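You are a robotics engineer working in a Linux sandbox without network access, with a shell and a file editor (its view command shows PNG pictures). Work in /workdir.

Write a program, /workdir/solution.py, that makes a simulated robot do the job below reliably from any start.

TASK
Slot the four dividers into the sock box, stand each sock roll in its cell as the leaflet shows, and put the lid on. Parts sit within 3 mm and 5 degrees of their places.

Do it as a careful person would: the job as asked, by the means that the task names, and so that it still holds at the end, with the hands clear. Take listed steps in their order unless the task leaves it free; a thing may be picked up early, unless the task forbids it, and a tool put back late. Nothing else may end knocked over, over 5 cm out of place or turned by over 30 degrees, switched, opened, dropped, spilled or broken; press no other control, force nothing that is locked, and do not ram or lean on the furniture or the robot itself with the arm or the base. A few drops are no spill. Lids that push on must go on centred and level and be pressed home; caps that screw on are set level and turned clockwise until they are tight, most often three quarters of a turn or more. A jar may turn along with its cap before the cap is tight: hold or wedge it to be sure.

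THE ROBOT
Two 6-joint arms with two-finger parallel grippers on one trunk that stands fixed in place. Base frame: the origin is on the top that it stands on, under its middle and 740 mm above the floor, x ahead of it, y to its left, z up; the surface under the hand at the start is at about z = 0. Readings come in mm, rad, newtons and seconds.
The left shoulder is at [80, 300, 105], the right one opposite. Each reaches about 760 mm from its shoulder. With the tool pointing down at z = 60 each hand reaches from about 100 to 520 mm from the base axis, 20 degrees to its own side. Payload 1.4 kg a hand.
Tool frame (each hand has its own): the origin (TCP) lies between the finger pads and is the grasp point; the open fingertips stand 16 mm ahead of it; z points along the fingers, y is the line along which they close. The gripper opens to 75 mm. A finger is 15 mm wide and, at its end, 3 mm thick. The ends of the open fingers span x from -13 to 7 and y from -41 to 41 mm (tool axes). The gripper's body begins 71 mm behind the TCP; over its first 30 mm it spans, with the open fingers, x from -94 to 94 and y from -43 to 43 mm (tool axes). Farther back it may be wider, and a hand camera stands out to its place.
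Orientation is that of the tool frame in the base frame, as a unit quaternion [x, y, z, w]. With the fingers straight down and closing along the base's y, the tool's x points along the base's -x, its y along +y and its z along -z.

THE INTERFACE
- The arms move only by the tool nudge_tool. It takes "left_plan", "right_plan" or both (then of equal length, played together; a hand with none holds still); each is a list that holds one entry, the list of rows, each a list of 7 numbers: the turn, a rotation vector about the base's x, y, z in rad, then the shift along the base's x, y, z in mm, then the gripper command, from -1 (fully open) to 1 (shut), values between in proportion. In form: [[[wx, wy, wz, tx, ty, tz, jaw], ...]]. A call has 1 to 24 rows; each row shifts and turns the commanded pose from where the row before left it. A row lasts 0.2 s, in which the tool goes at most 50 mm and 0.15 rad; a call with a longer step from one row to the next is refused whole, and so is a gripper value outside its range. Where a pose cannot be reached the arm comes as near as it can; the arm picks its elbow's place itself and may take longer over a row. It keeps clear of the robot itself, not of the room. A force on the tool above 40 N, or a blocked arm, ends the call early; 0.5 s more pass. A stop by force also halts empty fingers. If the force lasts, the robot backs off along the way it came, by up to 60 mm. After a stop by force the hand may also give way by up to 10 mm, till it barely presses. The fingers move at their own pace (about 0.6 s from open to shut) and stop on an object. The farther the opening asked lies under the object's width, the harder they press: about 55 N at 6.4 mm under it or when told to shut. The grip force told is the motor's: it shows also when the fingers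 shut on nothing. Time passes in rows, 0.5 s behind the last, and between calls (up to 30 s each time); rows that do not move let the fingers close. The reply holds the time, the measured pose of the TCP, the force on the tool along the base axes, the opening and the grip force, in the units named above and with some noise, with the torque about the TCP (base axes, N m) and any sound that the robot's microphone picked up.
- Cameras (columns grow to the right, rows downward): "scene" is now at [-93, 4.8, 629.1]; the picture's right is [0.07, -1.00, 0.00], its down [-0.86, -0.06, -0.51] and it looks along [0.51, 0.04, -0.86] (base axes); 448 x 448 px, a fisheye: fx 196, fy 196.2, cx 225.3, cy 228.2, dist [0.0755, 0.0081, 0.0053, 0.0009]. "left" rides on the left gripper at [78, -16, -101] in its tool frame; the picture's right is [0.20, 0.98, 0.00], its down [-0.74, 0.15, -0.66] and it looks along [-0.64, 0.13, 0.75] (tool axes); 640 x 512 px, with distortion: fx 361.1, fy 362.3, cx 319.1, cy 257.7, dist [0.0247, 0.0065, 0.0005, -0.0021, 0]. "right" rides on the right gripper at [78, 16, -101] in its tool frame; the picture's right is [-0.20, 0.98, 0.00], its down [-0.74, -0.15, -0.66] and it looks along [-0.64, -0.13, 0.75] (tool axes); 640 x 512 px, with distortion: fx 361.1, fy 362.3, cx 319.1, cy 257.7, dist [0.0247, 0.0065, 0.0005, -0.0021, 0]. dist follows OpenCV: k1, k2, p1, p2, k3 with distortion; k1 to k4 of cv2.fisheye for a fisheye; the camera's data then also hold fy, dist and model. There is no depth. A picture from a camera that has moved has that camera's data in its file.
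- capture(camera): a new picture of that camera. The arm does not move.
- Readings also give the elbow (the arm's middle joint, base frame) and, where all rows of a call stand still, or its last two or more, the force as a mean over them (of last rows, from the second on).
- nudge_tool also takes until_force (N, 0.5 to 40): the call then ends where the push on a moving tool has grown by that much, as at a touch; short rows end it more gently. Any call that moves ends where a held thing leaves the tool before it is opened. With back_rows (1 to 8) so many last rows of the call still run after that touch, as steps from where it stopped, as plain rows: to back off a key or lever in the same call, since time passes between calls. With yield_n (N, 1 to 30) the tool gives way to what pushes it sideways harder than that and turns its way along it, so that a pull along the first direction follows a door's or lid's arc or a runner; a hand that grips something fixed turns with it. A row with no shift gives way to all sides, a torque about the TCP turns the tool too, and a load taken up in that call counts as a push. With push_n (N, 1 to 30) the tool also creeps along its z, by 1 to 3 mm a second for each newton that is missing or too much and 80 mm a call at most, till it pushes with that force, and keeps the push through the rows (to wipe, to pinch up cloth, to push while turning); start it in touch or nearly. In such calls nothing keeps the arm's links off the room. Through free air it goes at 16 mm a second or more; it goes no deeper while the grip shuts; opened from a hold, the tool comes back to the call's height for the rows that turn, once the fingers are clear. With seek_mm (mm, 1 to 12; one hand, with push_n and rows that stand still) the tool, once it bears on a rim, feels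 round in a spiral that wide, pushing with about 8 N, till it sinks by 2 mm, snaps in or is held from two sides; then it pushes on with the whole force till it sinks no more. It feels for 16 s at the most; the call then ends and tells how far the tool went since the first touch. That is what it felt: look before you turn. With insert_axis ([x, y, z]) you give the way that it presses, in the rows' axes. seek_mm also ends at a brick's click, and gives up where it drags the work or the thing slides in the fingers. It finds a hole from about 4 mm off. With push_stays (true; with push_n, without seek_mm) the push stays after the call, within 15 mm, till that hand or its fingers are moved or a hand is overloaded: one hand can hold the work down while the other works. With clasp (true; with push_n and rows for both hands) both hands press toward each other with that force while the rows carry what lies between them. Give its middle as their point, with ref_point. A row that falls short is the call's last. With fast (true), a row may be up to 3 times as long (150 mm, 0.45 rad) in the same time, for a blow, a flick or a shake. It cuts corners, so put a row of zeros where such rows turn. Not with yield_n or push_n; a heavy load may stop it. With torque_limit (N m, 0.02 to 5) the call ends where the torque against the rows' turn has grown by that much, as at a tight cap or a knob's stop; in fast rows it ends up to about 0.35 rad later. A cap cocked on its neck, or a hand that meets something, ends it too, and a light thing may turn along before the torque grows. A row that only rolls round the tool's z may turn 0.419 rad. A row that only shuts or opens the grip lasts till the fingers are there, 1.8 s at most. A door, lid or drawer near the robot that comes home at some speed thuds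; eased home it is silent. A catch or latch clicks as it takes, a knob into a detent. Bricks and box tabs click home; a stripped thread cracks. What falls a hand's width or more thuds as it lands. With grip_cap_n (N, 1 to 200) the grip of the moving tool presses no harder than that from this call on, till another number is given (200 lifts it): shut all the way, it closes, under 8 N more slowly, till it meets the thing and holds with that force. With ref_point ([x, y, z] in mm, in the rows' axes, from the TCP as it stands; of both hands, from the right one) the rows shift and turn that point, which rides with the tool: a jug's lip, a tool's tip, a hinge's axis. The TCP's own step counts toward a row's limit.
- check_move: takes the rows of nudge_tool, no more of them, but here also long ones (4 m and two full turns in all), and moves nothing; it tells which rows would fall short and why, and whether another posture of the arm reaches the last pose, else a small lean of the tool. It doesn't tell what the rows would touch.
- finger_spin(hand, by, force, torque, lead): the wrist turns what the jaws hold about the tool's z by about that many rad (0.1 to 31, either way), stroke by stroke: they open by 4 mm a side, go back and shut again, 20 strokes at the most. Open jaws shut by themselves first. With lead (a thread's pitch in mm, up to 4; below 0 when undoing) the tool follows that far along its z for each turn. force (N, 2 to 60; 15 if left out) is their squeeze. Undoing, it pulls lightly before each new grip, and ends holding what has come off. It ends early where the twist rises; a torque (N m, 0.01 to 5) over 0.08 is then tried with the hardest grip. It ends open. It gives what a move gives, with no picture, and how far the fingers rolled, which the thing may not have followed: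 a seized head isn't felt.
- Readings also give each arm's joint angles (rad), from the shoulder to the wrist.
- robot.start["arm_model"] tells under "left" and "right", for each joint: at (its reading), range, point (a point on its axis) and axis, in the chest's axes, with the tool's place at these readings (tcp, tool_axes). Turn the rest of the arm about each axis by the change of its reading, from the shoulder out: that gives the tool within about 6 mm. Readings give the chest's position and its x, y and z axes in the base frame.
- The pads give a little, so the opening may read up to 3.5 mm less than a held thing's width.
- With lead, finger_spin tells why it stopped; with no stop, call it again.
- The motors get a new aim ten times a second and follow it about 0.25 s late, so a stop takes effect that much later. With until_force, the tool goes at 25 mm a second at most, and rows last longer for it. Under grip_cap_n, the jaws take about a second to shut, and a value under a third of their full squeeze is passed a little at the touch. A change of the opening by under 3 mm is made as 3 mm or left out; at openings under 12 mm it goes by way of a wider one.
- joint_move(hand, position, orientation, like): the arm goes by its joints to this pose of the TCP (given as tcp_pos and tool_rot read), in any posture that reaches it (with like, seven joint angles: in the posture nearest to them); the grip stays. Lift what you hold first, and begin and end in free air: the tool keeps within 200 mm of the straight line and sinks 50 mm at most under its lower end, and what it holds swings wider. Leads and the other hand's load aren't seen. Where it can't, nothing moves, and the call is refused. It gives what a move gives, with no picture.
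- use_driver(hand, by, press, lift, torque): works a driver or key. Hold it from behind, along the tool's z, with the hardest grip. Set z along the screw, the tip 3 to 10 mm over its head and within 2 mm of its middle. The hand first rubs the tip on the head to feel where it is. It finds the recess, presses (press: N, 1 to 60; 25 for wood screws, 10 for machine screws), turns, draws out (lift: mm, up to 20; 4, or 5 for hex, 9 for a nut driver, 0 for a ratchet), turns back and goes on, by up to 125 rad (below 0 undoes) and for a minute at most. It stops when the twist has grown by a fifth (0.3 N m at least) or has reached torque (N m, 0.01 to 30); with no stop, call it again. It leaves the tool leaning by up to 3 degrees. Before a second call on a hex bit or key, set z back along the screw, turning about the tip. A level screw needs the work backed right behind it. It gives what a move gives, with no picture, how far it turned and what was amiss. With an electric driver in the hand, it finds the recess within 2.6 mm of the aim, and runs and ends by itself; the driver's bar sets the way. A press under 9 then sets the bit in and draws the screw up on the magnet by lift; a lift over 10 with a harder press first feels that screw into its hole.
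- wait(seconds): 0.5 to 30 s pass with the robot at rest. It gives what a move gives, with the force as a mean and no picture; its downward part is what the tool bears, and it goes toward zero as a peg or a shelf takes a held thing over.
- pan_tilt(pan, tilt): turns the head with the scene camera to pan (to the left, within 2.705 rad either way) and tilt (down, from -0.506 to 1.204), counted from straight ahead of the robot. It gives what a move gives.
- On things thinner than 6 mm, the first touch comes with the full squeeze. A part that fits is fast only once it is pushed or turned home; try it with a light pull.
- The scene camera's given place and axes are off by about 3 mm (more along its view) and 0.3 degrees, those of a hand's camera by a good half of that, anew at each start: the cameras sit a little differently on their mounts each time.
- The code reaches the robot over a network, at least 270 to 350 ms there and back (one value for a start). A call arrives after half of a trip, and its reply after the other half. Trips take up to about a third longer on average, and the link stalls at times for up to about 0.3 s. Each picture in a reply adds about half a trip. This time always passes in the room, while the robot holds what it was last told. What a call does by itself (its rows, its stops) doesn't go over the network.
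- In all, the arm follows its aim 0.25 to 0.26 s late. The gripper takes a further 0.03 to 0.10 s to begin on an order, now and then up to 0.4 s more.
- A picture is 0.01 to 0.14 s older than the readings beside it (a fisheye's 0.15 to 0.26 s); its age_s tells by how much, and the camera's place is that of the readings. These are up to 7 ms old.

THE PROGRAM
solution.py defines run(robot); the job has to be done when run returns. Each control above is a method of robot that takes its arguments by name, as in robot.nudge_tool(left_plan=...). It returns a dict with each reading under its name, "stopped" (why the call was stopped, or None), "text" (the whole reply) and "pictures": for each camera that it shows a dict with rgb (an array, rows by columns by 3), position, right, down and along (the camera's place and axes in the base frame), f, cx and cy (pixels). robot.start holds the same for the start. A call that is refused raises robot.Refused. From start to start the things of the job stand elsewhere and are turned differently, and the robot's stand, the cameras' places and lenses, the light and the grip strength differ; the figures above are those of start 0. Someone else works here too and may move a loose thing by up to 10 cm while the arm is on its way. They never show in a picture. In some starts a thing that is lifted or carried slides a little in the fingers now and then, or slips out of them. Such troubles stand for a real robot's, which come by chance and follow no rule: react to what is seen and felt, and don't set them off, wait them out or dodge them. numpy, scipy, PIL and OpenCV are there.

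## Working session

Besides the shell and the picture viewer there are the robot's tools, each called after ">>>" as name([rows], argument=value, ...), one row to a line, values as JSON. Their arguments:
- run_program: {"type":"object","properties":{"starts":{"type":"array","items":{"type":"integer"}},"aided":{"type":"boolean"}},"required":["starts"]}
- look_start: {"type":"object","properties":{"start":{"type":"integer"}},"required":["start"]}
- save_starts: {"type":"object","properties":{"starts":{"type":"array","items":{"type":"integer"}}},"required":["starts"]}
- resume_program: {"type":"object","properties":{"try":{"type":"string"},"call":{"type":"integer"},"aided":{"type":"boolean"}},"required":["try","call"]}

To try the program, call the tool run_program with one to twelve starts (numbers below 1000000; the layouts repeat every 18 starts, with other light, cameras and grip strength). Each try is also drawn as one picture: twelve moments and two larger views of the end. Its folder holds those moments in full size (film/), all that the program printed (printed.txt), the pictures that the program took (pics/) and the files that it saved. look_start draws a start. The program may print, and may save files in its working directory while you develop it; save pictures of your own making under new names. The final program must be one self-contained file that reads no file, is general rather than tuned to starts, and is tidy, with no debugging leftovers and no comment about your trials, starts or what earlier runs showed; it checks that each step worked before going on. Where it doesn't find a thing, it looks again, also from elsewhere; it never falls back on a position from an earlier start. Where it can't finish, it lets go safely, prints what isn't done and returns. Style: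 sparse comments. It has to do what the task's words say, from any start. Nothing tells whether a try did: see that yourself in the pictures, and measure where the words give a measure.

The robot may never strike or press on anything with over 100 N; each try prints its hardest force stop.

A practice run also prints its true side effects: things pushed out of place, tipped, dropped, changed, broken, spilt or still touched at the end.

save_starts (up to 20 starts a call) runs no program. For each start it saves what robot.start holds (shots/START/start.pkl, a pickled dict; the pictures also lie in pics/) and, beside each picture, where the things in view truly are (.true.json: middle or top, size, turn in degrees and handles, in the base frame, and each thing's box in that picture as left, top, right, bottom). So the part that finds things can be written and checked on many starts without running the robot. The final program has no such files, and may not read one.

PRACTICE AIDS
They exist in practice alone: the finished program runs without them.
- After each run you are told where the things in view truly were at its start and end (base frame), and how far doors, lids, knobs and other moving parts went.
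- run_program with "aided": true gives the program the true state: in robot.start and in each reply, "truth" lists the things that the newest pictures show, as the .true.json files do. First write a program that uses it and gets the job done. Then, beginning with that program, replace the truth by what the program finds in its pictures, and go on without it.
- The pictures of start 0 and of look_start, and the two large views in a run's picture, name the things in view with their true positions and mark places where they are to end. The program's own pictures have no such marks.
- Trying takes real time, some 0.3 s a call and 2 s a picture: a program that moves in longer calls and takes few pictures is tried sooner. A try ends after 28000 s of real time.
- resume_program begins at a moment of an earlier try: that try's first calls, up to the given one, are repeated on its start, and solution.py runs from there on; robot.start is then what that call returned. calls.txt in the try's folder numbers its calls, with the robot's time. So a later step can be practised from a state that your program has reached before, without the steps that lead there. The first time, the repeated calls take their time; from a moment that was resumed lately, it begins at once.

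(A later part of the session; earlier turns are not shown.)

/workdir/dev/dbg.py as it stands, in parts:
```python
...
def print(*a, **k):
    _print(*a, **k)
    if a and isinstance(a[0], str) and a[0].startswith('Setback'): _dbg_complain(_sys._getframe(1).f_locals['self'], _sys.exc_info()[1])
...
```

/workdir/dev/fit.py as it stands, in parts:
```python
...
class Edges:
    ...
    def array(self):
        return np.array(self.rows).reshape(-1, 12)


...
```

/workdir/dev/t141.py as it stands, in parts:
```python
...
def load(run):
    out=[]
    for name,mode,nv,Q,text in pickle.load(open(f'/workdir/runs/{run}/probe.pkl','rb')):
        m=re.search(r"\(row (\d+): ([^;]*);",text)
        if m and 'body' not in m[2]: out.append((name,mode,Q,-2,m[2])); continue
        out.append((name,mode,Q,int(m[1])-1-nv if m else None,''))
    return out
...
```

View /tmp/m214.png

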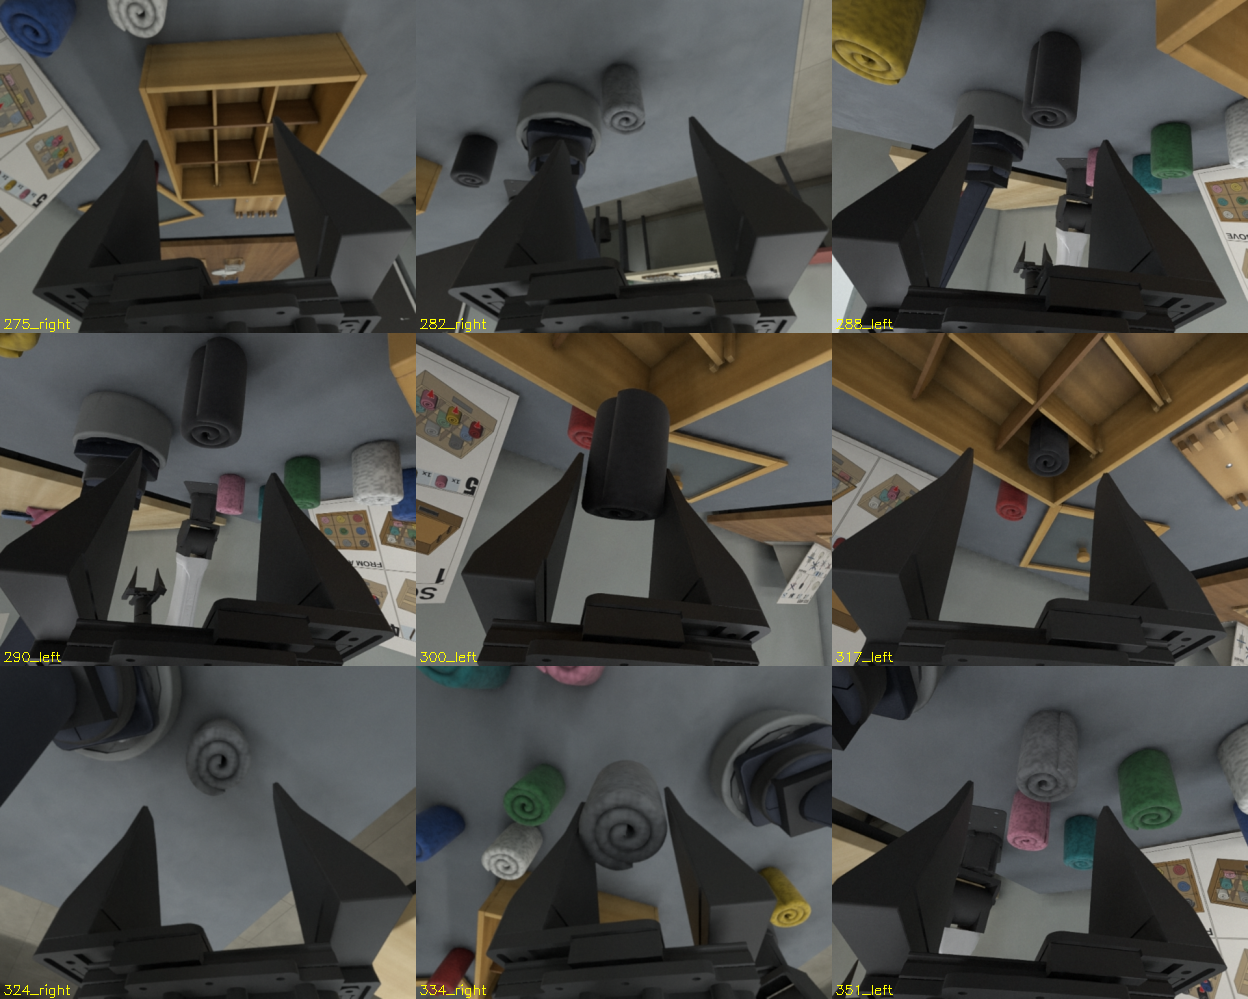

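```bash
cd /workdir && cat src/f_job.py | sed -n 420,763p; cat src/z_run.py
```

```text
            return
        if arm.sink(tool(0, askew), [90, 85, 80, 75], 4, 0.4) > 79:
            return
        arm.glide(tool(70, askew), 10, 0)
        arm.glide(tool(70), 10, 0)
        if part.astray(arm.pose() @ arm.hold, levelled(end, 70)) > 5:
            return
        arm.glide(tool(mouth + 12), 8, 0)
        self.look(arm, need_box=True)
        arm.sink(tool(mouth), [9, 6.5, 4, 2], 4, 0.4)
        if arm.sink(tool(mouth), [0, -2, -4, -7, -11, -16], 4) < -12:
            arm.sink(tool(FLOOR), np.arange(mouth - 27, -16, -5), 6)
            self.release(arm)

    def press(self, arm, part):
        """Pushes a divider that has begun to enter down its slot, but not twice running; tells whether it did."""
        end = min(part.turned(self.box @ part.seat), key=lambda T: np.linalg.norm(T - part.T))
        entered = part.T[2, 3] < 45 and part.astray(levelled(part.T), levelled(end)) < (5 if part.name == 'long' else 25)
        G = self.choose(arm, part, end, False)[1] if entered and not part.pressed else None
        part.pressed = G is not None
        if part.pressed:
            self.hover(arm, part, G)
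            self.look(arm, need_box=True)
            self.grasp(arm, part, G)
            T = end @ inv(arm.hold)
            arm.sink(T, np.arange(max((arm.pose() - T)[2, 3], 0) + 2, -16, -4), 6)
            self.release(arm)
        return part.pressed

    def slotted(self, arm, part):
        T = self.box @ part.seat
        across = T[:3, 1] * np.sign(T[:3, 1] @ (T[:3, 3] - arm.kin.base))
        view = self.view(arm, apply(T, Z * TALL), np.arctan2(*across[1::-1]), 250, 22, need_box=True)
        fit = Fit(view, divider_edges(part.name, True, TALL), T, spread([0.1, 2, 0.1], [0.3, 0.3, 5]), 25)
        if seen := fit.share > 0.55:
            part.T = fit.T
        elif part.fallen is None:
            part.fallen = part.T
            raise Trouble(f'the {part} is not seen in its slot')
        return seen and part.astray(fit.T, T) < 4

    def take_lying(self, arm, part):
        """Grasps a divider from above, where the fingertips come down on the least wood."""
        A, along = adjoint(frame(Z * TALL / 2)), part.T[:3, 0] * (part.T[:3, 0] @ (part.T[:3, 3] - arm.kin.base))
        view = self.view(arm, apply(part.T, Z * TALL / 2), np.arctan2(*along[1::-1]), 330, 30)
        if (fit := Fit(view, face_edges(part.name), part.T, A @ spread([6, 1, 1], [2, 2, 6]) @ A.T, 25)).share < 0.6:
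            raise Trouble(f'the {part} does not lie as it seemed')
        part.T = fit.T
        places = grid(np.linspace(8 - part.half, part.half - 8, 31), [0, np.pi], [0, 15, -15])
        poses = [tool_at(apply(part.T, [x, 0, TALL / 2]), yaw_of(part.T) + yaw, lean * DEG) @ frame([2, 0, -14]) for x, yaw, lean in places]
        wood, free = view.sample(view.wood, np.array([apply(T, grid([-26, -16, -6, 4, 14], [-40, -32, 32, 40], [16])) for T in poses]))
        cost = self.rate(arm, [shifted(T, Z * 12) for T in poses], 15, self.solids(arm, part), 68.0) + self.vary(len(poses))
        cost += 250 * np.sqrt(np.where(free, wood, 0.1).mean(1)) + np.abs(places) @ [0.1, 0, 1]
        if cost.min() == np.inf:
            raise Trouble(f'no grasp on the {part}')
        T, arm.opening = poses[cost.argmin()], 68.0
        part.T = part.T @ upright([0, 0, 0], np.pi * (places[cost.argmin(), 0] > 0))
        self.travel(arm, arm.way_up(T, 80)[-1])
        self.approach(arm, shifted(T, Z * 12), 68.0)
        T, arm.opening = shifted(T, Z * arm.sink(T, np.arange(9, -15, -2), 3)), 0.0
        arm.send([arm.aim] * 6)  # the fingertips stay pressed down while they close
        if by_faces := arm.width < TALL / 2 and abs(part.T[2, 2]) > 0.25:  # a steep one is righted by the fingers
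            part.T = rolled(part.T, -np.arctan(part.T[2, 1] / part.T[2, 2]))
        self.close(arm, part, inv(part.T) @ T, part.width if by_faces else TALL)
        arm.glide(shifted(arm.pose(), Z * 20), 8, 0)
        arm.rise()

    def hand_over(self, giver, T, G):
        """Holds a divider out at T, rolled and raised as suits both arms, and grasps it at G with the other hand."""
        def leeway(arm, tool):
            q = arm.solve(options @ tool)
            return np.minimum(arm.kin.margin(q), (arm.gaps(q, self.things(part), 50.0) - [0, ROLL_H]).min(1) / 120)

        taker, part, ready = self.other(giver), giver.held, G @ frame([30, 0, -60])
        options = np.array([rolled(shifted(T, Z * z), roll * DEG) for roll in sorted(range(-180, 180, 4), key=abs) for z in (0, 25, 50)])
        least = np.min([leeway(giver, inv(giver.hold)), leeway(taker, ready), leeway(taker, G)], 0).clip(None, 0.33)
        if least.max() < 0.02:
            raise Trouble(f'the {part} cannot be handed over')
        self.travel(giver, giver.solve([options[least.argmax()] @ inv(giver.hold)])[0])
        part.T, taker.opening = giver.pose() @ giver.hold, 50.0
        taker.travel(taker.solve([part.T @ ready])[0], self.solids(taker))
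        taker.glide(part.T @ G)
        taker.settle(part.T @ G, near=0.8, turn=0.008)
        self.close(taker, part, G, part.width)
        giver.grip(giver.width + 22)
        giver.held = None
        giver.glide(giver.pose() @ frame(-Z * 40))

    def stand_up(self, part):
        """The left hand picks up a lying divider; the right one takes it by an end, turns it upright and gives it back."""
        if not (self.left.held or self.right.held):
            lies, part.T = part.T, self.box @ part.seat
            _, G, end = self.choose(self.left, part, part.T)
            flip = upright([0, 0, 0], np.pi * (G[0, 3] > 0))
            part.T, part.seat, part.taken = lies, inv(self.box) @ end @ flip, flip @ G
            self.calibrate(self.right)
            self.take_lying(self.left, part)
        if self.left.held:
            self.hand_over(self.left, MEET[0], frame([part.half - 22, 0, TALL / 2], rot(-Y * np.pi / 2) @ rot(Z * np.pi)))
        self.hand_over(self.right, MEET[1], part.taken)
        part.lying = False

    # ---- rolls

    def name_rolls(self):
        """Names the loose rolls by their tones, and returns the names that are left over."""
        rolls = self.loose(Roll)
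        names = [name for name in SOCKS if not any(part.seat is not None and part.name == name for part in self.parts)]
        cost = [tone_gap(np.median(roll.tones, 0) + 0.1 * X, name) for roll in rolls for name in names]
        cost = np.reshape(cost, (len(rolls), len(names)))
        for roll in rolls:
            roll.name = None
        for i, j in zip(*linear_sum_assignment(np.minimum(cost, 5) ** 2)):
            rolls[i].name = names[j] if cost[i, j] < 4 and cost[i, j] < cost[i].min() + 1.2 else None
        return set(names) - {roll.name for roll in rolls}

    def find_rolls(self):
        """Looks at the likeliest places till every roll has been seen clearly."""
        far, arm = np.linalg.norm(GROUND - self.left.kin.base, axis=2) > 620, self.left
        far |= (MAP < [70 if self.setbacks % 2 == 0 else 400, 0]).all(-1)
        for _ in range(40):
            missing, unsure = self.name_rolls(), [roll for roll in self.loose(Roll) if roll.score < 0.33]
            if missing and self.unseen.any():
                k, unsure = np.where(self.unseen, self.hints + 0.2 * (far == (arm is self.right)), -9).argmax(), []
            elif unsure:
                k = np.linalg.norm(GROUND - unsure[0].T[:3, 3], axis=2).argmin()
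            else:
                return
            P, arm = GROUND.reshape(-1, 3)[k], self.arms[int(far.flat[k])]
            self.unseen &= np.linalg.norm(GROUND - P, axis=2) > 40
            self.calibrate(arm)
            with suppress(NoView):
                self.view(arm, P + Z * ROLL_H, dist=240, angle=27)
            self.replace([roll for roll in unsure[:1] if roll.score < 0.33])

    def pick_roll(self, name, T):
        self.find_rolls()
        return next((roll for roll in self.loose(Roll) if roll.name == name), None)

    def stands(self, arm, roll):
        T = self.box @ roll.seat
        view = self.view(arm, apply(self.box, roll.seat[:3, 3] * [0.7, 0.7, 0] + Z * (FLOOR + ROLL_H)), dist=230, need_box=True)
        found = spirals(view, shifted(T, Z * ROLL_H), 25)
        if not found:
            raise Trouble(f'the {roll} is not seen in its cell')
        roll.T = frame(found[0][0] - Z * ROLL_H, T[:3, :3])
        if not roll.checked:
            arm.centre(0.4 * np.clip((roll.T - T)[:3, 3] @ (T @ roll.taken)[:3, 1], -2, 2))
        return np.linalg.norm((roll.T - T)[:3, 3]) < (2.1 if roll.checked else 1.6)

    # ---- lid

    def pick_lid(self, name, T):
        for lid in self.loose(Lid):
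            for _ in range(4):
                self.locate(lid, self.view(self.left, apply(lid.T, Z * LID_TOP), dist=330, angle=25))
                if self.choose(self.left, lid, T)[1] is not None:
                    break
                self.drag(self.left, lid)
            return lid

    def drag(self, arm, lid):
        """Pulls the lid nearer, with the shut fingers hooked behind a corner of its frame."""
        def tool(p, twirl):
            out = (p - arm.kin.base) * [1, 1, 0]
            lean = np.clip(np.linalg.norm(out) - 430, 0, 225) / 4.5 * DEG
            return tool_at(p, np.arctan2(out[1], out[0]), lean) @ upright(-Z * (16 + 4 * lean), twirl)

        pulls, solids = [], self.solids(arm, lid)
        for corner in apply(lid.T, level(grid([1, -1], [1, -1]) * (BOX - LID_BAR - 3), LID_TOP)):
            ahead = unit((corner - lid.T[:3, 3]) * [1, 1, 0])
            for heading, length in grid(np.arange(-60, 61, 10) * DEG, np.arange(30, 151, 20)):
                b = corner + length * rot(Z * heading) @ ahead
                T = upright(b, heading - 2 * np.arctan(np.tan(heading / 2) * np.exp(-length / 290))) @ frame(-corner) @ lid.T
                if min(solid.gap(apply(T, lid.balls[:, :3])).min() for solid in solids + [post(self.rack, 65, 20)]) > 15:
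                    pulls.append((max(np.linalg.norm(T[:3, 3] - arm.kin.base), 600) + length / 10, corner - 14 * ahead, b, T))
        for _, a, b, T in sorted(pulls, key=lambda pull: pull[0]):
            for twirl in np.array([0, 45, -45, 90, -90]) * DEG:
                q = arm.solve([tool(p, twirl) for p in np.linspace(a, b, 9)])
                if arm.kin.margin(q).min() > 0.06 and arm.gaps(q, solids + lid.solids()[1:], 0.0)[:, 0].min() > 10:
                    way = arm.way_up(tool(a + Z * 12, twirl), 70)
                    self.travel(arm, way[-1])
                    arm.grip(0.0)
                    arm.follow(way[-2::-1], 15)
                    arm.settle(arm.pose(way[0]), near=1.5, turn=0.012)
                    depth = arm.sink(tool(a, twirl), np.arange(10, -18, -2), 3) - 4
                    for p in np.linspace(a, b, 17)[1:]:
                        arm.glide(tool(p + Z * depth, twirl), 4, 0)
                    lid.T = T
                    return arm.rise()
        raise Trouble('the lid is out of reach')

    def cover(self, arm, end):
        """Lowers the held lid centred and level, and presses it home."""
        def tool(height):
            return shifted(end, Z * height) @ inv(arm.hold)

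        arm.rise(100)
        self.travel(arm, arm.solve([tool(35)])[0])
        arm.hold = self.in_hand(arm, lid_edges, spread(2, [1, 1, 2]))
        arm.glide(tool(30), 10)
        self.look(arm, need_box=True)
        arm.glide(tool(14), 8)
        arm.hold = self.in_hand(arm, lid_edges, spread(1.5, 1))
        arm.settle(tool(9), arm.hold[:3, 3], 0.5, 0.004, 8)
        arm.sink(tool(0), [7, 5.5, 4, 2.5, 1], 7)
        for d in [*ring(3, 0, 6), X * 3]:
            arm.glide(shifted(tool(0), d), 3, 0)
        left = arm.sink(tool(0), np.arange(-1, -14, -2), 7)
        arm.glide(tool(left), 3, 0)
        self.release(arm)

    def covers(self, arm, lid):
        T = self.box @ lid.seat
        fit = Fit(self.view(arm, apply(T, Z * LID_TOP)), lid_edges, T, spread(2, 6), 45)
        if fit.share < 0.65:
            raise Trouble('the lid is not seen on the box')
        lid.T = fit.T
        off = untwist(inv(T) @ fit.T)
        return np.linalg.norm(off[:3]) < 0.9 * DEG and np.linalg.norm(off[3:5]) < 5 and off[5] < 0.8

    # ---- steps and setbacks

    def by_box(self, part):
        return block(self.box, BOX, RIM).gap(apply(part.T, part.balls[:, :3])).min() < 0

    def landings(self, arm, part):
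        """Frames in which the camera finds a part below the place where it fell, the best first."""
        T, out = part.fallen, part.fallen[:3, 3] - arm.kin.base
        if isinstance(part, Roll):
            T = shifted(T, Z * (FLOOR + ROLL_H))
            found = spirals(self.view(arm, T[:3, 3], dist=230), T, 60)
            return [frame(p - Z * ROLL_H, T[:3, :3]) for p, _, tone in found if tone_gap(tone, part.name) < 4]
        if isinstance(part, Lid):
            views = [self.view(arm, apply(T, Z * 45), np.arctan2(*out[1::-1]) + turn * DEG,
                               365 + turn / 2 + 30 * ((self.setbacks - 1) % 3), 22) for turn in (-30, 30)]
            tip, C = np.cross(Z, unit((T - self.box)[:3, 3])), spread([2, 2, 3], [22, 22, 3])
            guesses = [frame(T[:3, 3] + Z * z, rot(tip * tilt * DEG) @ T[:3, :3])
                       for z, tilt in [(0, 0), (20, 6), (45, 20), (RIM, 0), (RIM, 4)] * 12]
            pairs = [fit_twice(views, lid_edges, guess @ twist(self.rng.multivariate_normal(np.zeros(6), C)), C) for guess in guesses]
            return [b.T for a, b in sorted(pairs, key=lambda pair: -pair[0].hits - pair[1].hits)
                    if min(a.share, b.share) > 0.6 and a.hits + b.hits > 200]
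        across = np.cross(Z, T[:3, 0])
        yaw = np.arctan2(*(across * (across @ out))[1::-1]) + 60 * DEG * (self.setbacks % 3 - 1)
        views = [self.view(arm, level(T[:3, 3], 45), yaw + turn * DEG, 300 + turn / 2 + 25 * min(self.setbacks, 4), 22)
                 for turn in (-30, 30)]
        known = [solid for other in self.parts if other.fallen is None and not isinstance(other, Roll) for solid in other.opaque()]
        return find_fallen(views, part.name, T, border(self.box, WALL, RIM), known + [block(self.box, BOX - WALL, FLOOR)], self.rng)

    def trace(self, arm, part):
        """Finds a part that has fallen. One that isn't seen is searched for afresh, unless it may be lying across the box."""
        if isinstance(part, Divider) and self.by_box(part) and self.slotted(arm, part):
            part.fallen, part.lying = None, False
            return
        others = [other.T for other in self.parts if type(other) is type(part) and other.fallen is None]
        for T in self.landings(arm, part):
            if all(np.linalg.norm(apply(other - T, Z * TALL / 2)) > 15 for other in others):
                part.T, part.lying = T, isinstance(part, Divider) and T[2, 2] < 0.92
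                return
        if isinstance(part, Roll) or self.setbacks > 1 and not self.by_box(part):
            self.forget(part)
        raise Trouble(f'the {part} has fallen and is not seen')

    def forget(self, part):
        """Gives a part's place up; a divider stays on record, for it may lie where it was."""
        part.seat, part.fallen = None, part.T if part.fallen is None else part.fallen
        if not isinstance(part, Divider):
            self.replace([part])

    def retake(self, arm, part):
        part.opening = np.clip(part.opening, 26, 58)
        if isinstance(part, Divider) and self.press(arm, part):
            return
        _, G, end = self.choose(arm, part, self.box @ part.seat)
        if G is not None:
            part.taken, part.seat = G, inv(self.box) @ end
        elif part.taken is None or np.linalg.norm((part.T - self.box @ part.seat)[:3, 3]) > 25:
            raise Trouble(f'no grasp on the {part}')
        self.hover(arm, part, part.taken)
        self.grasp(arm, part, part.taken)

    def assemble(self, kind, name, place):
        """Brings a part to its place in the box, and sets it anew till it is seen to sit there."""
        pick, put, sits = {Divider: (self.pick_divider, self.slot, self.slotted), Roll: (self.pick_roll, self.carry, self.stands),
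                           Lid: (self.pick_lid, self.cover, self.covers)}[kind]
        arm, part = self.left, self.seated(place)
        self.calibrate(arm)
        if not part:
            if not (part := pick(name, self.box @ place)):
                raise Trouble(f'the {kind(name, place)} was not found')
            part.seat = inv(self.box) @ self.take(arm, part, self.box @ place) if part.fallen is None else place
        if part.fallen is not None:
            self.trace(arm, part)
        if part.lying:
            self.stand_up(part)
        elif part.fallen is not None:
            self.retake(arm, part)
        for _ in range(7):
            if arm.held:
                put(arm, self.box @ part.seat)
            if not arm.held:
                if sits(arm, part):
                    part.checked = True
                    return
                self.retake(arm, part)
        raise Trouble(f'the {part} does not go into its place')

    def recover(self, arm, keep):
        """Lifts the hand. What it holds is put back, unless it is on its way to the box and is to be kept."""
        arm.read(self.robot.wait(seconds=1))
        part = arm.held
        if arm.dropped():
            arm.held, part.T = None, levelled(arm.pose() @ arm.hold)
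            part.fallen = part.T
            if part.seat is None or not isinstance(part, Lid) and not self.by_box(part):
                self.forget(part)
        self.lift(arm)
        if arm.held and not part.lying and (part.seat is None or not keep):
            part.seat = None
            self.carry(arm, part.origin, 20)

    def attempt(self, step, *args):
        """Tries a step, after each setback with a new look over the table; tells whether it worked."""
        for setbacks in range(8):
            self.setbacks = setbacks
            try:
                if setbacks:
                    for arm in self.arms:
                        self.recover(arm, setbacks < 3)
                    self.survey()
                step(*args)
                return True
            except Exception as trouble:
                print(f'Setback: {trouble}')
        return False

    def withdraw(self, arm):
        with suppress(Exception):
            self.recover(arm, False)
        with suppress(Exception):
            if arm.held:
                arm.sink(arm.pose(), np.arange(-4, -240, -4), 3)
                self.release(arm)
            self.park(arm)


def run(robot):
    job = Job(robot)
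    if job.attempt(job.read_leaflet):
        rolls = [(Roll, name, cell) for name, cell in zip(job.plan, CELLS)]
        for step in SLOTS + rolls + rolls + [COVER]:
            if not job.attempt(job.assemble, *step):
                part = job.seated(step[2])
                if not part or part.fallen is not None or job.left.held or job.right.held:
                    break
    for arm in job.arms:
        job.withdraw(arm)
    undone = [str(kind(name, place)) for kind, name, place in SLOTS + [(Roll, *r) for r in zip(job.plan or SOCKS, CELLS)] + [COVER]
              if not (job.seated(place) and job.seated(place).checked)]
    print('Not done: ' + ', '.join(undone) if undone else 'The box is filled and shut.')
```

```bash
cd /workdir && cat mk.sh; cat dev/r1.py; echo ------; cat dev/dbg.py; echo -----; cat dev/ed.py; cat dev/fakeall.sh; ls dev; ls runs/066_start214/film
```

```text
#!/bin/bash
cd /workdir; cat src/[a-y]_*.py dev/rec.py dev/dbg.py "$@" > solution.py; python3 -m py_compile solution.py

def run(robot):
    robot = Recorder(robot)
    opt = eval(open('/workdir/dev/opt.txt').read())
    dice = np.random.default_rng(int(np.sum(robot.start['pictures']['scene']['rgb'])) if robot.start['pictures'].get('scene') else 0)
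    if opt.get('resume'):
        job, S = _restore(opt['resume'], robot); first = opt.get('step', S.get('step'))
        for a in job.arms: a.read(robot.start)
        for p in job.parts: p.__dict__.setdefault('fallen', None)
        if opt.get('sync'):
            for a in job.arms: a.aim, a.sent, a.adrift = a.q, a.kin.pose(a.q), True
        if 'trouble' in opt['resume'] or opt.get('sync'):
            job.setbacks = 1
            for a in job.arms: job.recover(a, True)
            job.survey()
    else: job, first = Job(robot), -1
    if first >= 0 or job.attempt(job.read_leaflet):
        log(job.plan)
        rolls = [(Roll, name, cell) for name, cell in zip(job.plan, CELLS)]
        for k, step in enumerate(SLOTS + rolls + rolls + [COVER]):
            if k >= first and k in opt.get('steps', range(99)):
                checkpoint(job, k)
                if k in opt.get('drops', ()): _DROP['rows'] = int(dice.integers(*{Divider: opt.get('rows', (40, 75)), Roll: (8, 45), Lid: (8, 36)}[step[0]]))
                if not job.attempt(job.assemble, *step) and (job.left.held or job.right.held or not job.seated(step[2]) or job.seated(step[2]).fallen is not None): log('GIVEN UP'); print('GIVEN UP', k); break
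    checkpoint(job, 99)
    for arm in job.arms: job.withdraw(arm)
    print('checked', sum(p.checked for p in job.parts), 'calls', robot._n); _draw()
------


import sys as _sys, copy as _copy, traceback as _tb
np.set_printoptions(precision=1, suppress=True, linewidth=220)
_os.makedirs('dbg', exist_ok=True)
_LOG = open('log.txt', 'w')
def log(*a):
    print(*a, file=_LOG); _LOG.flush()
def _where(k=2):
    f, out = _sys._getframe(k), []
    while f is not None:
        if f.f_code.co_name in ('slot', 'slotted', 'stands', 'cover', 'covers', 'take', 'calibrate', 'read_leaflet', 'find_dividers', 'find_rolls', 'carry', 'drag', 'pick_lid', 'recover', 'lift', 'grasp', 'relay', 'withdraw', 'rescue', 'trace', 'landings', 'take_lying', 'hand_over', 'retake', 'press'): out.append('%s:%d' % (f.f_code.co_name, f.f_lineno))
        f = f.f_back
    return '/'.join(out[::-1])
def _dump(job, name, light=False, **extra):
    def plain(o, drop=()): return {k: v for k, v in o.__dict__.items() if k not in ('robot', 'edges', 'kin', 'held', 'arms', 'parts', 'left', 'right', 'fixtures', 'fix', 'stand', 'far_stand') + drop}
    S = dict(job=plain(job, ('top', 'hints', 'unseen') if light else ()), things=[(type(t).__name__, plain(t)) for t in job.parts], fixtures=[s.__dict__ for s in job.fixtures],
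             arms=[(plain(a, ('reply',) if light else ()), a.kin.__dict__, job.parts.index(a.held) if a.held in job.parts else None) for a in job.arms], **extra)
    try: _pickle.dump(S, open(name, 'wb'))
    except Exception as e: log('DUMP FAILED', e)
def _restore(name, robot):
    S = _pickle.load(open(name, 'rb'))
    def make(c, d):
        o = c.__new__(c); o.__dict__.update(d); return o
    job = make(Job, S['job']); job.robot = robot; job.fixtures = [make(Solid, d) for d in S['fixtures']]
    job.parts = [make(globals()[c], d) for c, d in S['things']]
    for t in job.parts:
        if isinstance(t, Divider): t.edges = Divider(t.name, t.T).edges
    job.arms = []
    for d, k, h in S['arms']:
        a = make(Arm, d); a.kin = make(Kinematics, k); a.robot = robot; a.stand, a.far_stand = stand(a.kin.base), stand(a.kin.base * [1, -1, 1]); a.__dict__.setdefault("barred", []); a.held = None if h is None else job.parts[h]; job.arms.append(a)
    job.left, job.right = job.arms
    return job, S
_views = []
_U = np.array([DEG] * 3 + [1] * 3)
def _draw():
    while _views:
        n, tag, v = _views.pop(0)
        im = (255 * (np.clip(v.rgb[..., ::-1], 0, 255) / 255) ** 0.8).astype(np.uint8).copy()
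        for k, f in enumerate(getattr(v, 'fits', [])):
            if hasattr(f, 'uv'):
                for u, hh, vv in zip(f.uv, f.hit, f.free):
                    if vv: cv2.circle(im, tuple(int(x) for x in u.round()), 1, ((0, 255, 0) if f.model is box_edges else (255, 255, 0)) if hh else (0, 0, 255), -1)
        for r in getattr(v, 'rolls', []): cv2.circle(im, tuple(int(x) for x in v.project(r.T[:3, 3] + Z * ROLL_H)), 3, (255, 0, 255), -1)
        cv2.putText(im, '%d %s' % (n, tag), (5, 500), 0, 0.6, (255, 255, 255), 2)
        cv2.imwrite('dbg/%03d.jpg' % n, im)
_fit = Fit.__init__
def _dbg_fit(f, view, model, *a, **k):
    _fit(f, view, model, *a, **k); f.model = model
    view.__dict__.setdefault('fits', []).append(f)
    if _QUIET: view.fits.pop()
    elif model is not box_edges and not view.fisheye:
        log('     fit %s: hits %d share %.2f strain %.1f' % (_where(), f.hits, f.share, f.strain))
Fit.__init__ = _dbg_fit
_look, _alook = Job.look, Arm.look
def _dbg_alook(self, *a):
    self._v = v = _alook(self, *a); return v
def _dbg_look(self, arm, *a, **k):
    _draw()
    n, tag = self.robot._n + 1, _where()
    _dump(self, 'dbg/%03d.pkl' % n, True, tag=tag, hand=arm.name)
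    before = arm.pose()
    Arm.look = _dbg_alook
    try: return _look(self, arm, *a, **k)
    finally:
        v = arm.__dict__.pop('_v', None)
        if v:
            _views.append((n, tag, v)); f = (getattr(v, 'fits', None) or [None])[0]
            log('%3d %-5s %-30s' % (n, arm.name, tag), 'box %s hits %3d share %.2f strain %4.1f' % ('ok' if f.good else '--', f.hits, f.share, f.strain) if f else '', 'moved', (arm.pose() - before)[:3, 3], 'tcp', arm.pose()[:3, 3], 'w %.1f' % arm.width, 'rolls', len(self.loose(Roll)))
Job.look = _dbg_look
_settle = Arm.settle
def _dbg_settle(self, goal, *a, **k):
    n = self.robot._n; e0 = untwist(inv(self.pose()) @ goal)
    _settle(self, goal, *a, **k)
    log('     settle %s calls %d from' % (_where(), self.robot._n - n), e0 / _U, 'to', untwist(inv(self.pose()) @ goal) / _U, 'F', self.force)
Arm.settle = _dbg_settle
_glide = Arm.glide
def _dbg_glide(self, goal, *a, **k):
    _glide(self, goal, *a, **k)
    log('     glide %d %s z %.1f left' % (self.robot._n, _where(), goal[2, 3]), untwist(inv(self.pose()) @ goal) / _U, 'F', self.force)
Arm.glide = _dbg_glide
_sink = Arm.sink
def _dbg_sink(self, *a, **k):
    r = _sink(self, *a, **k); log('     sink %s left %.1f' % (_where(), r), 'F', self.force); return r
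Arm.sink = _dbg_sink
_choose = Job.choose
def _dbg_choose(self, arm, thing, *a, **k):
    t0 = _time.process_time(); r = _choose(self, arm, thing, *a, **k)
    if r[1] is None: log('     choose', arm.name, thing, thing.T[:3, 3], 'none')
    else:
        def yl(T): return '(yaw %.0f lean %.0f)' % (np.arctan2(-T[0, 1], T[1, 1]) / DEG, np.arccos(np.clip(-T[2, 2], -1, 1)) / DEG)
        log('     choose', arm.name, thing, thing.T[:3, 3], 'cost %.0f' % r[0], r[1][:3, 3], yl(thing.T @ r[1]), yl(r[2] @ r[1]), 't %.1f' % (_time.process_time() - t0))
    return r
Job.choose = _dbg_choose
def _wrap_check(name):
    f = getattr(Job, name)
    def g(self, arm, part):
        r = f(self, arm, part); e = untwist(inv(self.box @ part.seat) @ part.T) / _U
        log('CHECK', self.robot._n, part, r, (part.T - self.box @ part.seat)[:3, 3], e[:3]); return r
    setattr(Job, name, g)
for _n in ('slotted', 'stands', 'covers'): _wrap_check(_n)
_print = print
def print(*a, **k):
    _print(*a, **k)
    if a and isinstance(a[0], str) and a[0].startswith('Setback'): _dbg_complain(_sys._getframe(1).f_locals['self'], _sys.exc_info()[1])
def _dbg_complain(self, t):
    _draw(); _dump(self, 'dbg/trouble_%03d.pkl_' % self.robot._n)
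    log('TROUBLE', self.robot._n, repr(t), '/'.join('%s:%d' % (f.name, f.lineno) for f in _tb.extract_tb(t.__traceback__) if 'dbg' not in f.name))
def checkpoint(job, step):
    _draw(); _dump(job, 'cp_%03d.pkl' % job.robot._n, step=step); log('CHECKPOINT call', job.robot._n, 'step', step, 'cpu %.0f' % _time.process_time())
_search = Arm.search
def _dbg_search(self, a, b, free):
    t0 = _time.process_time()
    try: r = None; r = _search(self, a, b, free); return r
    finally: log('SEARCH', _where(), self.name, a, b, 'vias', r and len(r), 'cpu %.1f' % (_time.process_time() - t0))
Arm.search = _dbg_search
_QUIET = []
_trace = Job.trace
def _dbg_trace(self, arm, part):
    t0, T0 = _time.process_time(), part.T
    _view = Job.view
    def view(*a, **k):
        _QUIET.clear(); v = _view(*a, **k); _QUIET.append(1); return v
    Job.view = view
    try: _trace(self, arm, part)
    finally:
        Job.view = _view; _QUIET.clear()
        name = {'Lid': 'lid', 'Divider': part.name + ' divider', 'Roll': part.name + ' sock'}[type(part).__name__]
        true = [(t['centre'], t['yaw'], t['tilt']) for t in arm.reply.get('truth') or [] if name in t['name']]
        half = {'Lid': 17.5, 'Divider': 24, 'Roll': 32}[type(part).__name__]
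        log('TRACE', self.robot._n, part, 'from', T0[:3, 3], '%.0f' % (yaw_of(T0) / DEG), 'to', apply(part.T, Z * half), 'yaw %.1f tilt %.1f' % (yaw_of(part.T) / DEG, np.arccos(min(part.T[2, 2], 1)) / DEG), 'true', true, 'cpu %.1f' % (_time.process_time() - t0))
Job.trace = _dbg_trace
_DROP = dict(rows=None)
_send = Arm.send
def _dbg_send(self, aims):
    if not self.held or _DROP['rows'] is None or self.opening > 0: return _send(self, aims)
    j = _DROP['rows']; _DROP['rows'] -= len(aims)
    if j >= len(aims): return _send(self, aims)
    _DROP['rows'] = None
    rows = []
    for k, T in enumerate(self.kin.chain(aims[:j + 3])[0]):
        turn, shift = rotvec(T[:3, :3] @ self.sent[:3, :3].T).round(4), (T - self.sent)[:3, 3].round(1)
        self.sent = frame(self.sent[:3, 3] + shift, rot(turn) @ self.sent[:3, :3])
        rows.append([*turn.tolist(), *shift.tolist(), float(1 - (self.held.width + 14) * (k >= j) / 37.5)])
    self.aim = aims[:j + 3][-1]
    rows += [[0] * 6 + rows[-1][6:]] * 3 + [[0] * 6 + [1]] * 5
    for part in (rows[:-20], rows[-20:]):
        for i in range(0, len(part), 24): self.read(self.robot.nudge_tool(**{self.name + '_plan': [part[i:i + 24]]}))
    log('DROP', self.robot._n, self.held, _where(), 'w', self.width, 'step %.0f' % np.linalg.norm(rows[min(j, len(rows) - 1)][3:6]), (self.pose() @ self.hold)[:3, 3])
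    raise Trouble('forced drop')
Arm.send = _dbg_send
-----
def sub(f,a,b,n=1):
    f='/workdir/src/'+{'a':'a_geom','b':'b_arm','c':'c_view','d':'d_find','e':'e_things','f':'f_job','z':'z_run'}[f]+'.py'
    s=open(f).read(); assert s.count(a)>=1,(f,a); s=s.replace(a,b) if n==0 else s.replace(a,b,n); open(f,'w').write(s)
def between(f,a,b,new):
    f='/workdir/src/'+{'a':'a_geom','b':'b_arm','c':'c_view','d':'d_find','e':'e_things','f':'f_job','z':'z_run'}[f]+'.py'
    s=open(f).read(); i=s.index(a); j=s.index(b,i); open(f,'w').write(s[:i]+new+s[j:])
#!/bin/bash
export OMP_NUM_THREADS=1 OPENBLAS_NUM_THREADS=1; cd /workdir
printf '%s\n' "$@" | xargs -P2 -I{} sh -c 'python3 dev/fake.py {} > /tmp/f{}.txt 2>&1'
for k in "$@"; do echo "$k: $(grep -c 'release.*in box' /tmp/f$k.txt) in box, $(grep -c 'on table' /tmp/f$k.txt) on table; $(grep -v FAKE /tmp/f$k.txt | grep . | tail -2 | tr '\n' ' ' | cut -c1-160)"; grep TROUBLE /tmp/fake$k/log.txt | head -4 | cut -c1-200; done
basic.py
boxviews.pkl
cal.pkl
cam.py
dbg.py
ed.py
env.py
ex1.py
ex2.py
ex3.py
ex4.py
ex5.py
fake.py
fakeall.sh
fakes
fd.py
fit.py
kin.py
lib.py
load.py
mkprobe.py
mkprobe2.py
mont.py
new.py
off.py
opt.txt
p5.py
p6.py
patches.pkl
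plot.py
poses.pkl
probe_in.pkl
r1.py
r_probe.py
reach.py
rec.py
replay.py
spiral.npy
t1.py
t10.py
t100.py
t101.py
t102.py
t103.py
t104.py
t105.py
t106.py
t107.py
t108.py
t109.py
t11.py
t110.py
t111.py
t112.py
t113.py
t114.py
t115.py
t116.py
t117.py
t118.py
t119.py
t12.py
t120.py
t121.py
t122.py
t123.py
t124.py
t125.py
t126.py
t127.py
t13.py
t130.py
t131.py
t132.py
t14.py
t140.py
t141.py
t142.py
t143.py
t144.py
t145.py
t146.py
t147.py
t14b.py
t14c.py
t15.py
t16.py
t17.py
t18.py
t18r.py
t19.py
t2.py
t20.py
t21.py
t22.py
t23.py
t24.py
t25.py
t26.py
t27.py
t3.py
t30.py
t31.py
t32.py
t33.py
t34.py
t35.py
t36.py
t37.py
t38.py
t39.py
t4.py
t40.py
t41.py
t42.py
t5.py
t50.py
t51.py
t52.py
t53.py
t54.py
t55.py
t56.py
t57.py
t6.py
t60.py
t61.py
t62.py
t63.py
t64.py
t65.py
t66.py
t67.py
t68.py
t7.py
t70.py
t71.py
t72.py
t73.py
t74.py
t75.py
t76.py
t77.py
t78.py
t79.py
t8.py
t80.py
t81.py
t82.py
t83.py
t9.py
t90.py
t91.py
t92.py
t93.py
t94.py
t95.py
t96.py
t97.py
t98.py
t99.py
x1.py
x2.py
x3.py
zoom.py
00_0s.png
01_37s.png
02_64s.png
03_100s.png
04_144s.png
05_181s.png
06_253s.png
07_312s.png
08_431s.png
09_627s.png
10_701s.png
11_782s.png
```

```bash
cd /workdir && cat src/a_geom.py src/e_things.py
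```

```text
"""Assembles the sock organiser: dividers, sock rolls, lid. Lengths are in mm, angles in rad."""
from contextlib import suppress

import cv2
import numpy as np
from scipy.ndimage import maximum_filter, uniform_filter1d
from scipy.optimize import linear_sum_assignment
from scipy.signal import fftconvolve
from scipy.spatial.transform import Rotation as Rot

DEG = np.pi / 180
X, Y, Z = np.eye(3)
DOWN = np.diag([-1.0, 1.0, -1.0])

# The product's measures. The box's x runs from its label to its back, a divider's x along it.
BOX, WALL, RIM, FLOOR = np.array([116.0, 137.0]), 7.0, 80.0, 6.0
PITCH = np.array([74.0, 88.0])
LENGTH, THICK, TALL, CHAMFER = {'long': 258.0, 'short': 216.0}, {'long': 4.0, 'short': 3.5}, 48.0, 3.0
ROLL_R, ROLL_H, SPIRAL = 24.0, 64.0, 8.4
LID_BAR, LID_TOP, LID_PLUG, KNOB_R, KNOB_TOP = 19.0, 11.0, 5.0, 14.0, 35.0
SHEET, SHEET_LEAN, PANEL = np.array([420.0, 297.0]), 28.5 * DEG, np.array([0, -151.3, 64.5])


class Trouble(Exception):
    """A step did not work out."""


# ---------------------------------------------------------------- geometry

def unit(v):
    v = np.asarray(v, float)
    return v / (np.linalg.norm(v, axis=-1, keepdims=True) + 1e-12)


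def rot(v):
    return Rot.from_rotvec(v).as_matrix()


def rotvec(R):
    return Rot.from_matrix(R).as_rotvec()


def frame(p=(0, 0, 0), R=None):
    T = np.eye(4)
    T[:3, 3] = p
    if R is not None:
        T[:3, :3] = R
    return T


def upright(p, yaw=0.0):
    return frame(p, rot(Z * yaw))


def yaw_of(T):
    return np.arctan2(T[1, 0], T[0, 0])


def wrap(a, period=2 * np.pi):
    return (a + period / 2) % period - period / 2


def inv(T):
    return frame(-T[:3, :3].T @ T[:3, 3], T[:3, :3].T)


def apply(T, P):
    return np.asarray(P, float) @ T[:3, :3].T + T[:3, 3]


def shifted(T, d):
    return frame(T[:3, 3] + d, T[:3, :3])


def twist(d):
    return frame(d[3:], rot(d[:3]))


def untwist(T):
    return np.r_[rotvec(T[:3, :3]), T[:3, 3]]


def adjoint(T):
    """Carries a twist from the frame T into the frame in which T is given."""
    A = np.kron(np.eye(2), T[:3, :3])
    A[3:, :3] = np.cross(T[:3, 3], T[:3, :3].T).T
    return A


def spread(turn, shift):
    """Covariance of a twist, from deviations in degrees and mm."""
    return np.diag(np.r_[np.ones(3) * turn * DEG, np.ones(3) * shift] ** 2)


def tool_at(p, yaw, lean=0.0):
    """Fingers down with the camera looking along yaw; lean tips them that way."""
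    return frame(p, rot(Z * yaw) @ rot(-Y * lean) @ DOWN)


def grid(*axes):
    return np.stack(np.meshgrid(*axes, indexing='ij'), -1).reshape(-1, len(axes)).astype(float)


def ring(radius, z, n=16):
    a = np.arange(n) * 2 * np.pi / n
    return np.c_[radius * np.cos(a), radius * np.sin(a), np.full(n, z)]


class Kinematics:
    JOINTS = [0, 1, 3, 4, 5, 6]

    def __init__(self, model, chest):
        self.home = np.array(model['at'])[self.JOINTS]
        self.low, self.high = np.array(model['range'])[self.JOINTS].T
        self.point = np.array(model['point'])[self.JOINTS] + chest
        self.axis = unit(np.array(model['axis'])[self.JOINTS])
        self.tool = frame(model['tcp'] + chest, Rot.from_matrix(np.array(model['tool_axes']).T).as_matrix())
        self.base = self.point[0] * [1, 1, 0]
        self.cross = np.array([np.cross(a, np.eye(3)).T for a in self.axis])

    def chain(self, q):
        """Tool frames, joint points and joint axes for rows of joint angles."""
        d = np.atleast_2d(q) - self.home
        T = np.tile(np.eye(4), (len(d), 1, 1))
        points, axes = [], []
        for j, K in enumerate(self.cross):
            points.append(T[:, :3, :3] @ self.point[j] + T[:, :3, 3])
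            axes.append(T[:, :3, :3] @ self.axis[j])
            step = np.tile(np.eye(4), (len(d), 1, 1))
            step[:, :3, :3] += np.sin(d[:, j, None, None]) * K + (1 - np.cos(d[:, j, None, None])) * (K @ K)
            step[:, :3, 3] = self.point[j] - step[:, :3, :3] @ self.point[j]
            T = T @ step
        return T @ self.tool, np.stack(points, 1), np.stack(axes, 1)

    def pose(self, q):
        return self.chain(q)[0][0]

    def jacobian(self, q):
        """Twist of the tool in its own frame for each joint."""
        T, P, A = (a[0] for a in self.chain(q))
        return np.c_[A @ T[:3, :3], np.cross(A, T[:3, 3] - P) @ T[:3, :3]].T

    def solve(self, goals):
        """Joint angles for each tool frame; NaN where there are none."""
        goals = np.asarray(goals).reshape(-1, 4, 4)
        wrist = goals[:, :3, :3] @ apply(inv(self.tool), self.point[5]) + goals[:, :3, 3] - self.base
        ahead = self.tool[:3, 3] - self.base
        q = np.tile(self.home, (len(goals), 1))
        q[:, 0] += self.axis[0, 2] * (np.arctan2(wrist[:, 1], wrist[:, 0]) - np.arctan2(ahead[1], ahead[0]))
        T, _, A = self.chain(q)
        q[:, 5] += np.arctan2((np.cross(T[:, :3, 1], goals[:, :3, 1]) * A[:, 5]).sum(1), (T[:, :3, 1] * goals[:, :3, 1]).sum(1))
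        for _ in range(25):
            T, P, A = self.chain(q)
            e = np.c_[rotvec(goals[:, :3, :3] @ T[:, :3, :3].transpose(0, 2, 1)), (goals - T)[:, :3, 3] / 200]
            if np.abs(e).max() < 2e-5:
                break
            J = np.concatenate([A, np.cross(A, T[:, None, :3, 3] - P) / 200], 2)
            dq = np.linalg.solve(J @ J.transpose(0, 2, 1) + 1e-3 * np.eye(6), J @ e[..., None])[..., 0]
            q += dq * np.minimum(1, 0.4 / (np.abs(dq).max(1, keepdims=True) + 1e-9))
        q[:, 5] = wrap(q[:, 5])
        q[np.abs(e).max(1) > 1e-3] = np.nan
        return q

    def margin(self, q):
        """Least angle to a joint's end or to the stretched elbow."""
        m = np.minimum(q - self.low - [0, 0, 0.3, 0, 0, 0], self.high - q).min(-1)
        return np.where(np.isnan(m), -9.0, m)


# ---------------------------------------------------------------- the parts

PAD = frame([2, 0, -5])  # the tool's frame from the middle of its pads


def border(T, bar, height):
    """The four sides of a frame as big as the box."""
    return [block(T @ frame(u * (a - bar / 2)), np.abs(u * bar / 2 + t * b)[:2], height) for u, t, a, b in sides(BOX)]


class Part:
    """A part at the frame T. Once it is in the box, seat is the frame in the box's at which it belongs."""
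    lift, symmetry, lying, checked = 90, 2, False, False
    seat = fallen = taken = None

    def __init__(self, name, T):
        self.name, self.T, self.origin = name, T, T

    def __str__(self):
        return f'{self.name} {type(self).__name__.lower()}'

    def opaque(self):
        return self.solids()

    def turned(self, T):
        ways = self.symmetry if self.seat is None or isinstance(self, Divider) else 1
        return [T @ upright([0, 0, 0], 2 * np.pi * k / ways) for k in range(ways)]


class Divider(Part):
    width, opening, leans = 4.0, 15.0, range(0, 31, 5)
    slid = pressed = False

    def __init__(self, kind, T):
        super().__init__(kind, T)
        self.half, self.edges = LENGTH[kind] / 2, divider_edges(kind)
        self.balls = np.c_[grid(np.linspace(3 - self.half, self.half - 3, 15), [0], [3, TALL - 3]), np.full(30, 3)]

    def solids(self):
        return [block(self.T, [self.half, self.width / 2], TALL)]

    def astray(self, T, goal):
        """How far off its ends are at T."""
        return np.abs(apply(T - goal, np.outer([-1, 1], X * self.half))).max()

    def grasps(self, lean, final):
        """Costs and frames of the tool: for the final move where the camera sees the end behind the fingers, else toward a raised end."""
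        ends = (60, 48, 42, 36) if final else self.half + np.array([0, -30, 30])
        high = 0 if final else np.clip(1500 * self.T[2, 0], -70, 70)
        return [(abs(end - ends[0]) / 5, upright(X * high, yaw) @ tool_at([end - self.half, 0, TALL - 14], 0, lean) @ PAD)
                for yaw in (0, np.pi) for end in ends]


class Roll(Part):
    width, opening, leans, symmetry = 2 * ROLL_R, 62.0, [*range(0, 56, 5), -5, -10], 24
    balls = np.r_[np.c_[ring(ROLL_R - 4, 4, 8), np.full(8, 4)], [[0, 0, ROLL_H / 2, ROLL_R]]]
    tones, score = (), 0.0

    def solids(self):
        return [block(self.T, [0, 0], ROLL_H, ROLL_R)]

    def grasps(self, lean, final):
        return [(cost, tool_at([0, 0, ROLL_H - depth], yaw, lean) @ PAD)
                for cost, depth in ((0, 15), (20, 6)) for yaw in np.arange(0, 360, 15) * DEG]


class Lid(Part):
    width, opening, leans, lift = 2 * KNOB_R, 54.0, range(0, 46, 5), 30
    balls = np.c_[outline(BOX - 5, 5, 25), np.full(len(outline(BOX - 5, 5, 25)), 6)]
    edges = staticmethod(lid_edges)

    def solids(self):
        return [block(self.T, BOX, LID_TOP), block(self.T, [0, 0], KNOB_TOP, KNOB_R)]

    def opaque(self):
        return border(self.T, LID_BAR, LID_TOP) + self.solids()[1:]

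    def grasps(self, lean, final):
        return [(0, tool_at([0, 0, KNOB_TOP - 6], yaw, lean) @ PAD) for yaw in np.arange(0, 360, 10) * DEG]
```

```bash
cd /workdir && cp solution.py old/solution_066.py && echo "{'steps': range(7)}" > dev/opt.txt && ./mk.sh dev/r1.py && cat dev/rec.py && python - <<'E'
import pickle,numpy as np
import glob
f=sorted(glob.glob('shots/*/start.pkl'))[0]
s=pickle.load(open(f,'rb'))
print(np.array(s['arm_model']['left']['range']))
E
```

```text
import pickle as _pickle, os as _os, time as _time


class Recorder:
    def __init__(self, robot):
        self._robot, self._n = robot, 0
        self.start = robot.start
        self._f = open('rec.pkl', 'wb')
        self._put('start', {}, robot.start)

    def _put(self, name, kw, r):
        r = dict(r)
        r['pictures'] = {c: {k: v for k, v in p.items() if k != 'rgb'} for c, p in (r.get('pictures') or {}).items()}
        _pickle.dump((self._n, name, kw, r), self._f)
        self._f.flush()

    def note(self, what, **kw):
        _pickle.dump((self._n, 'note', dict(what=what, **kw), {}), self._f)
        self._f.flush()

    def __getattr__(self, name):
        f = getattr(self._robot, name)
        if not callable(f) or isinstance(f, type):
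            return f

        def call(**kw):
            self._n += 1
            r = f(**kw)
            self._put(name, kw, r)
            return r
        return call


import resource as _res
try: _res.setrlimit(_res.RLIMIT_CPU, (900, 900))
except Exception: pass
[[-2.58309  3.01942]
 [-1.53589  2.05949]
 [ 0.       0.     ]
 [ 0.03491  3.05433]
 [-1.53589  1.53589]
 [ 0.03491  3.10669]
 [-2.05949  2.05949]]
```

>>> run_program(starts=[214], aided=false)

```text
start 214: the program ran to its end; ended at 849 s after 349 calls; force stops 0; side effects: none; picture: runs/067_start214/film.png
truly, at the start (base frame, mm): long divider middle [532.0, 444.0, 32.0], turned -135.0 degrees; short divider middle [484.0, 492.0, 32.0], turned -135.0 degrees; long divider middle [613.0, 428.0, 24.0], turned -119.0 degrees; short divider middle [508.0, 468.0, 32.0], turned -135.0 degrees; black sock roll middle [108.0, 87.0, 32.0], turned -92.0 degrees; grey sock roll middle [-61.0, -71.0, 32.0], turned -18.0 degrees; white sock roll middle [288.0, -30.0, 32.0], turned 155.0 degrees; blue sock roll middle [364.0, -90.0, 32.0], turned -143.0 degrees; green sock roll middle [221.0, -79.0, 32.0], turned 65.0 degrees; teal sock roll middle [201.0, -198.0, 32.0], turned 18.0 degrees; red sock roll middle [565.0, 136.0, 32.0], turned -159.0 degrees; yellow sock roll middle [20.0, 169.0, 32.0], turned 74.0 degrees; pink sock roll middle [123.0, -160.0, 32.0], turned 179.0 degrees; sock box lid middle [783.0, 250.0, 18.0], turned -20.0 degrees; leaflet middle [498.0, -181.0, 133.0], turned -134.0 degrees; sock box middle [357.0, 180.0, 40.0], turned -135.0 degrees
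truly, at the end (base frame, mm): long divider middle [384.0, 154.0, 30.0], turned -135.0 degrees; short divider middle [327.0, 149.0, 30.0], turned 135.0 degrees; long divider middle [332.0, 207.0, 30.0], turned -135.0 degrees; short divider middle [389.0, 212.0, 30.0], turned 135.0 degrees; black sock roll middle [473.0, 190.0, 38.0], turned -106.0 degrees; grey sock roll middle [122.0, -63.0, 32.0], turned -122.0 degrees; white sock roll middle [288.0, -30.0, 32.0], turned 155.0 degrees; blue sock roll middle [364.0, -90.0, 32.0], turned -143.0 degrees; green sock roll middle [221.0, -79.0, 32.0], turned 65.0 degrees; teal sock roll middle [201.0, -198.0, 32.0], turned 18.0 degrees; red sock roll middle [565.0, 136.0, 32.0], turned -159.0 degrees; yellow sock roll middle [20.0, 169.0, 32.0], turned 74.0 degrees; pink sock roll middle [123.0, -160.0, 32.0], turned 179.0 degrees; sock box lid middle [783.0, 250.0, 18.0], turned -20.0 degrees
Setback: the black roll is not where it was
Setback: left arm stopped: out of reach
Setback: left arm cannot reach
Setback: left arm cannot reach
Setback: left arm cannot reach
Setback: left arm cannot reach
Setback: left arm cannot reach
Setback: left arm cannot reach
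Setback: left arm cannot reach
GIVEN UP 5
checked 5 calls 349
```

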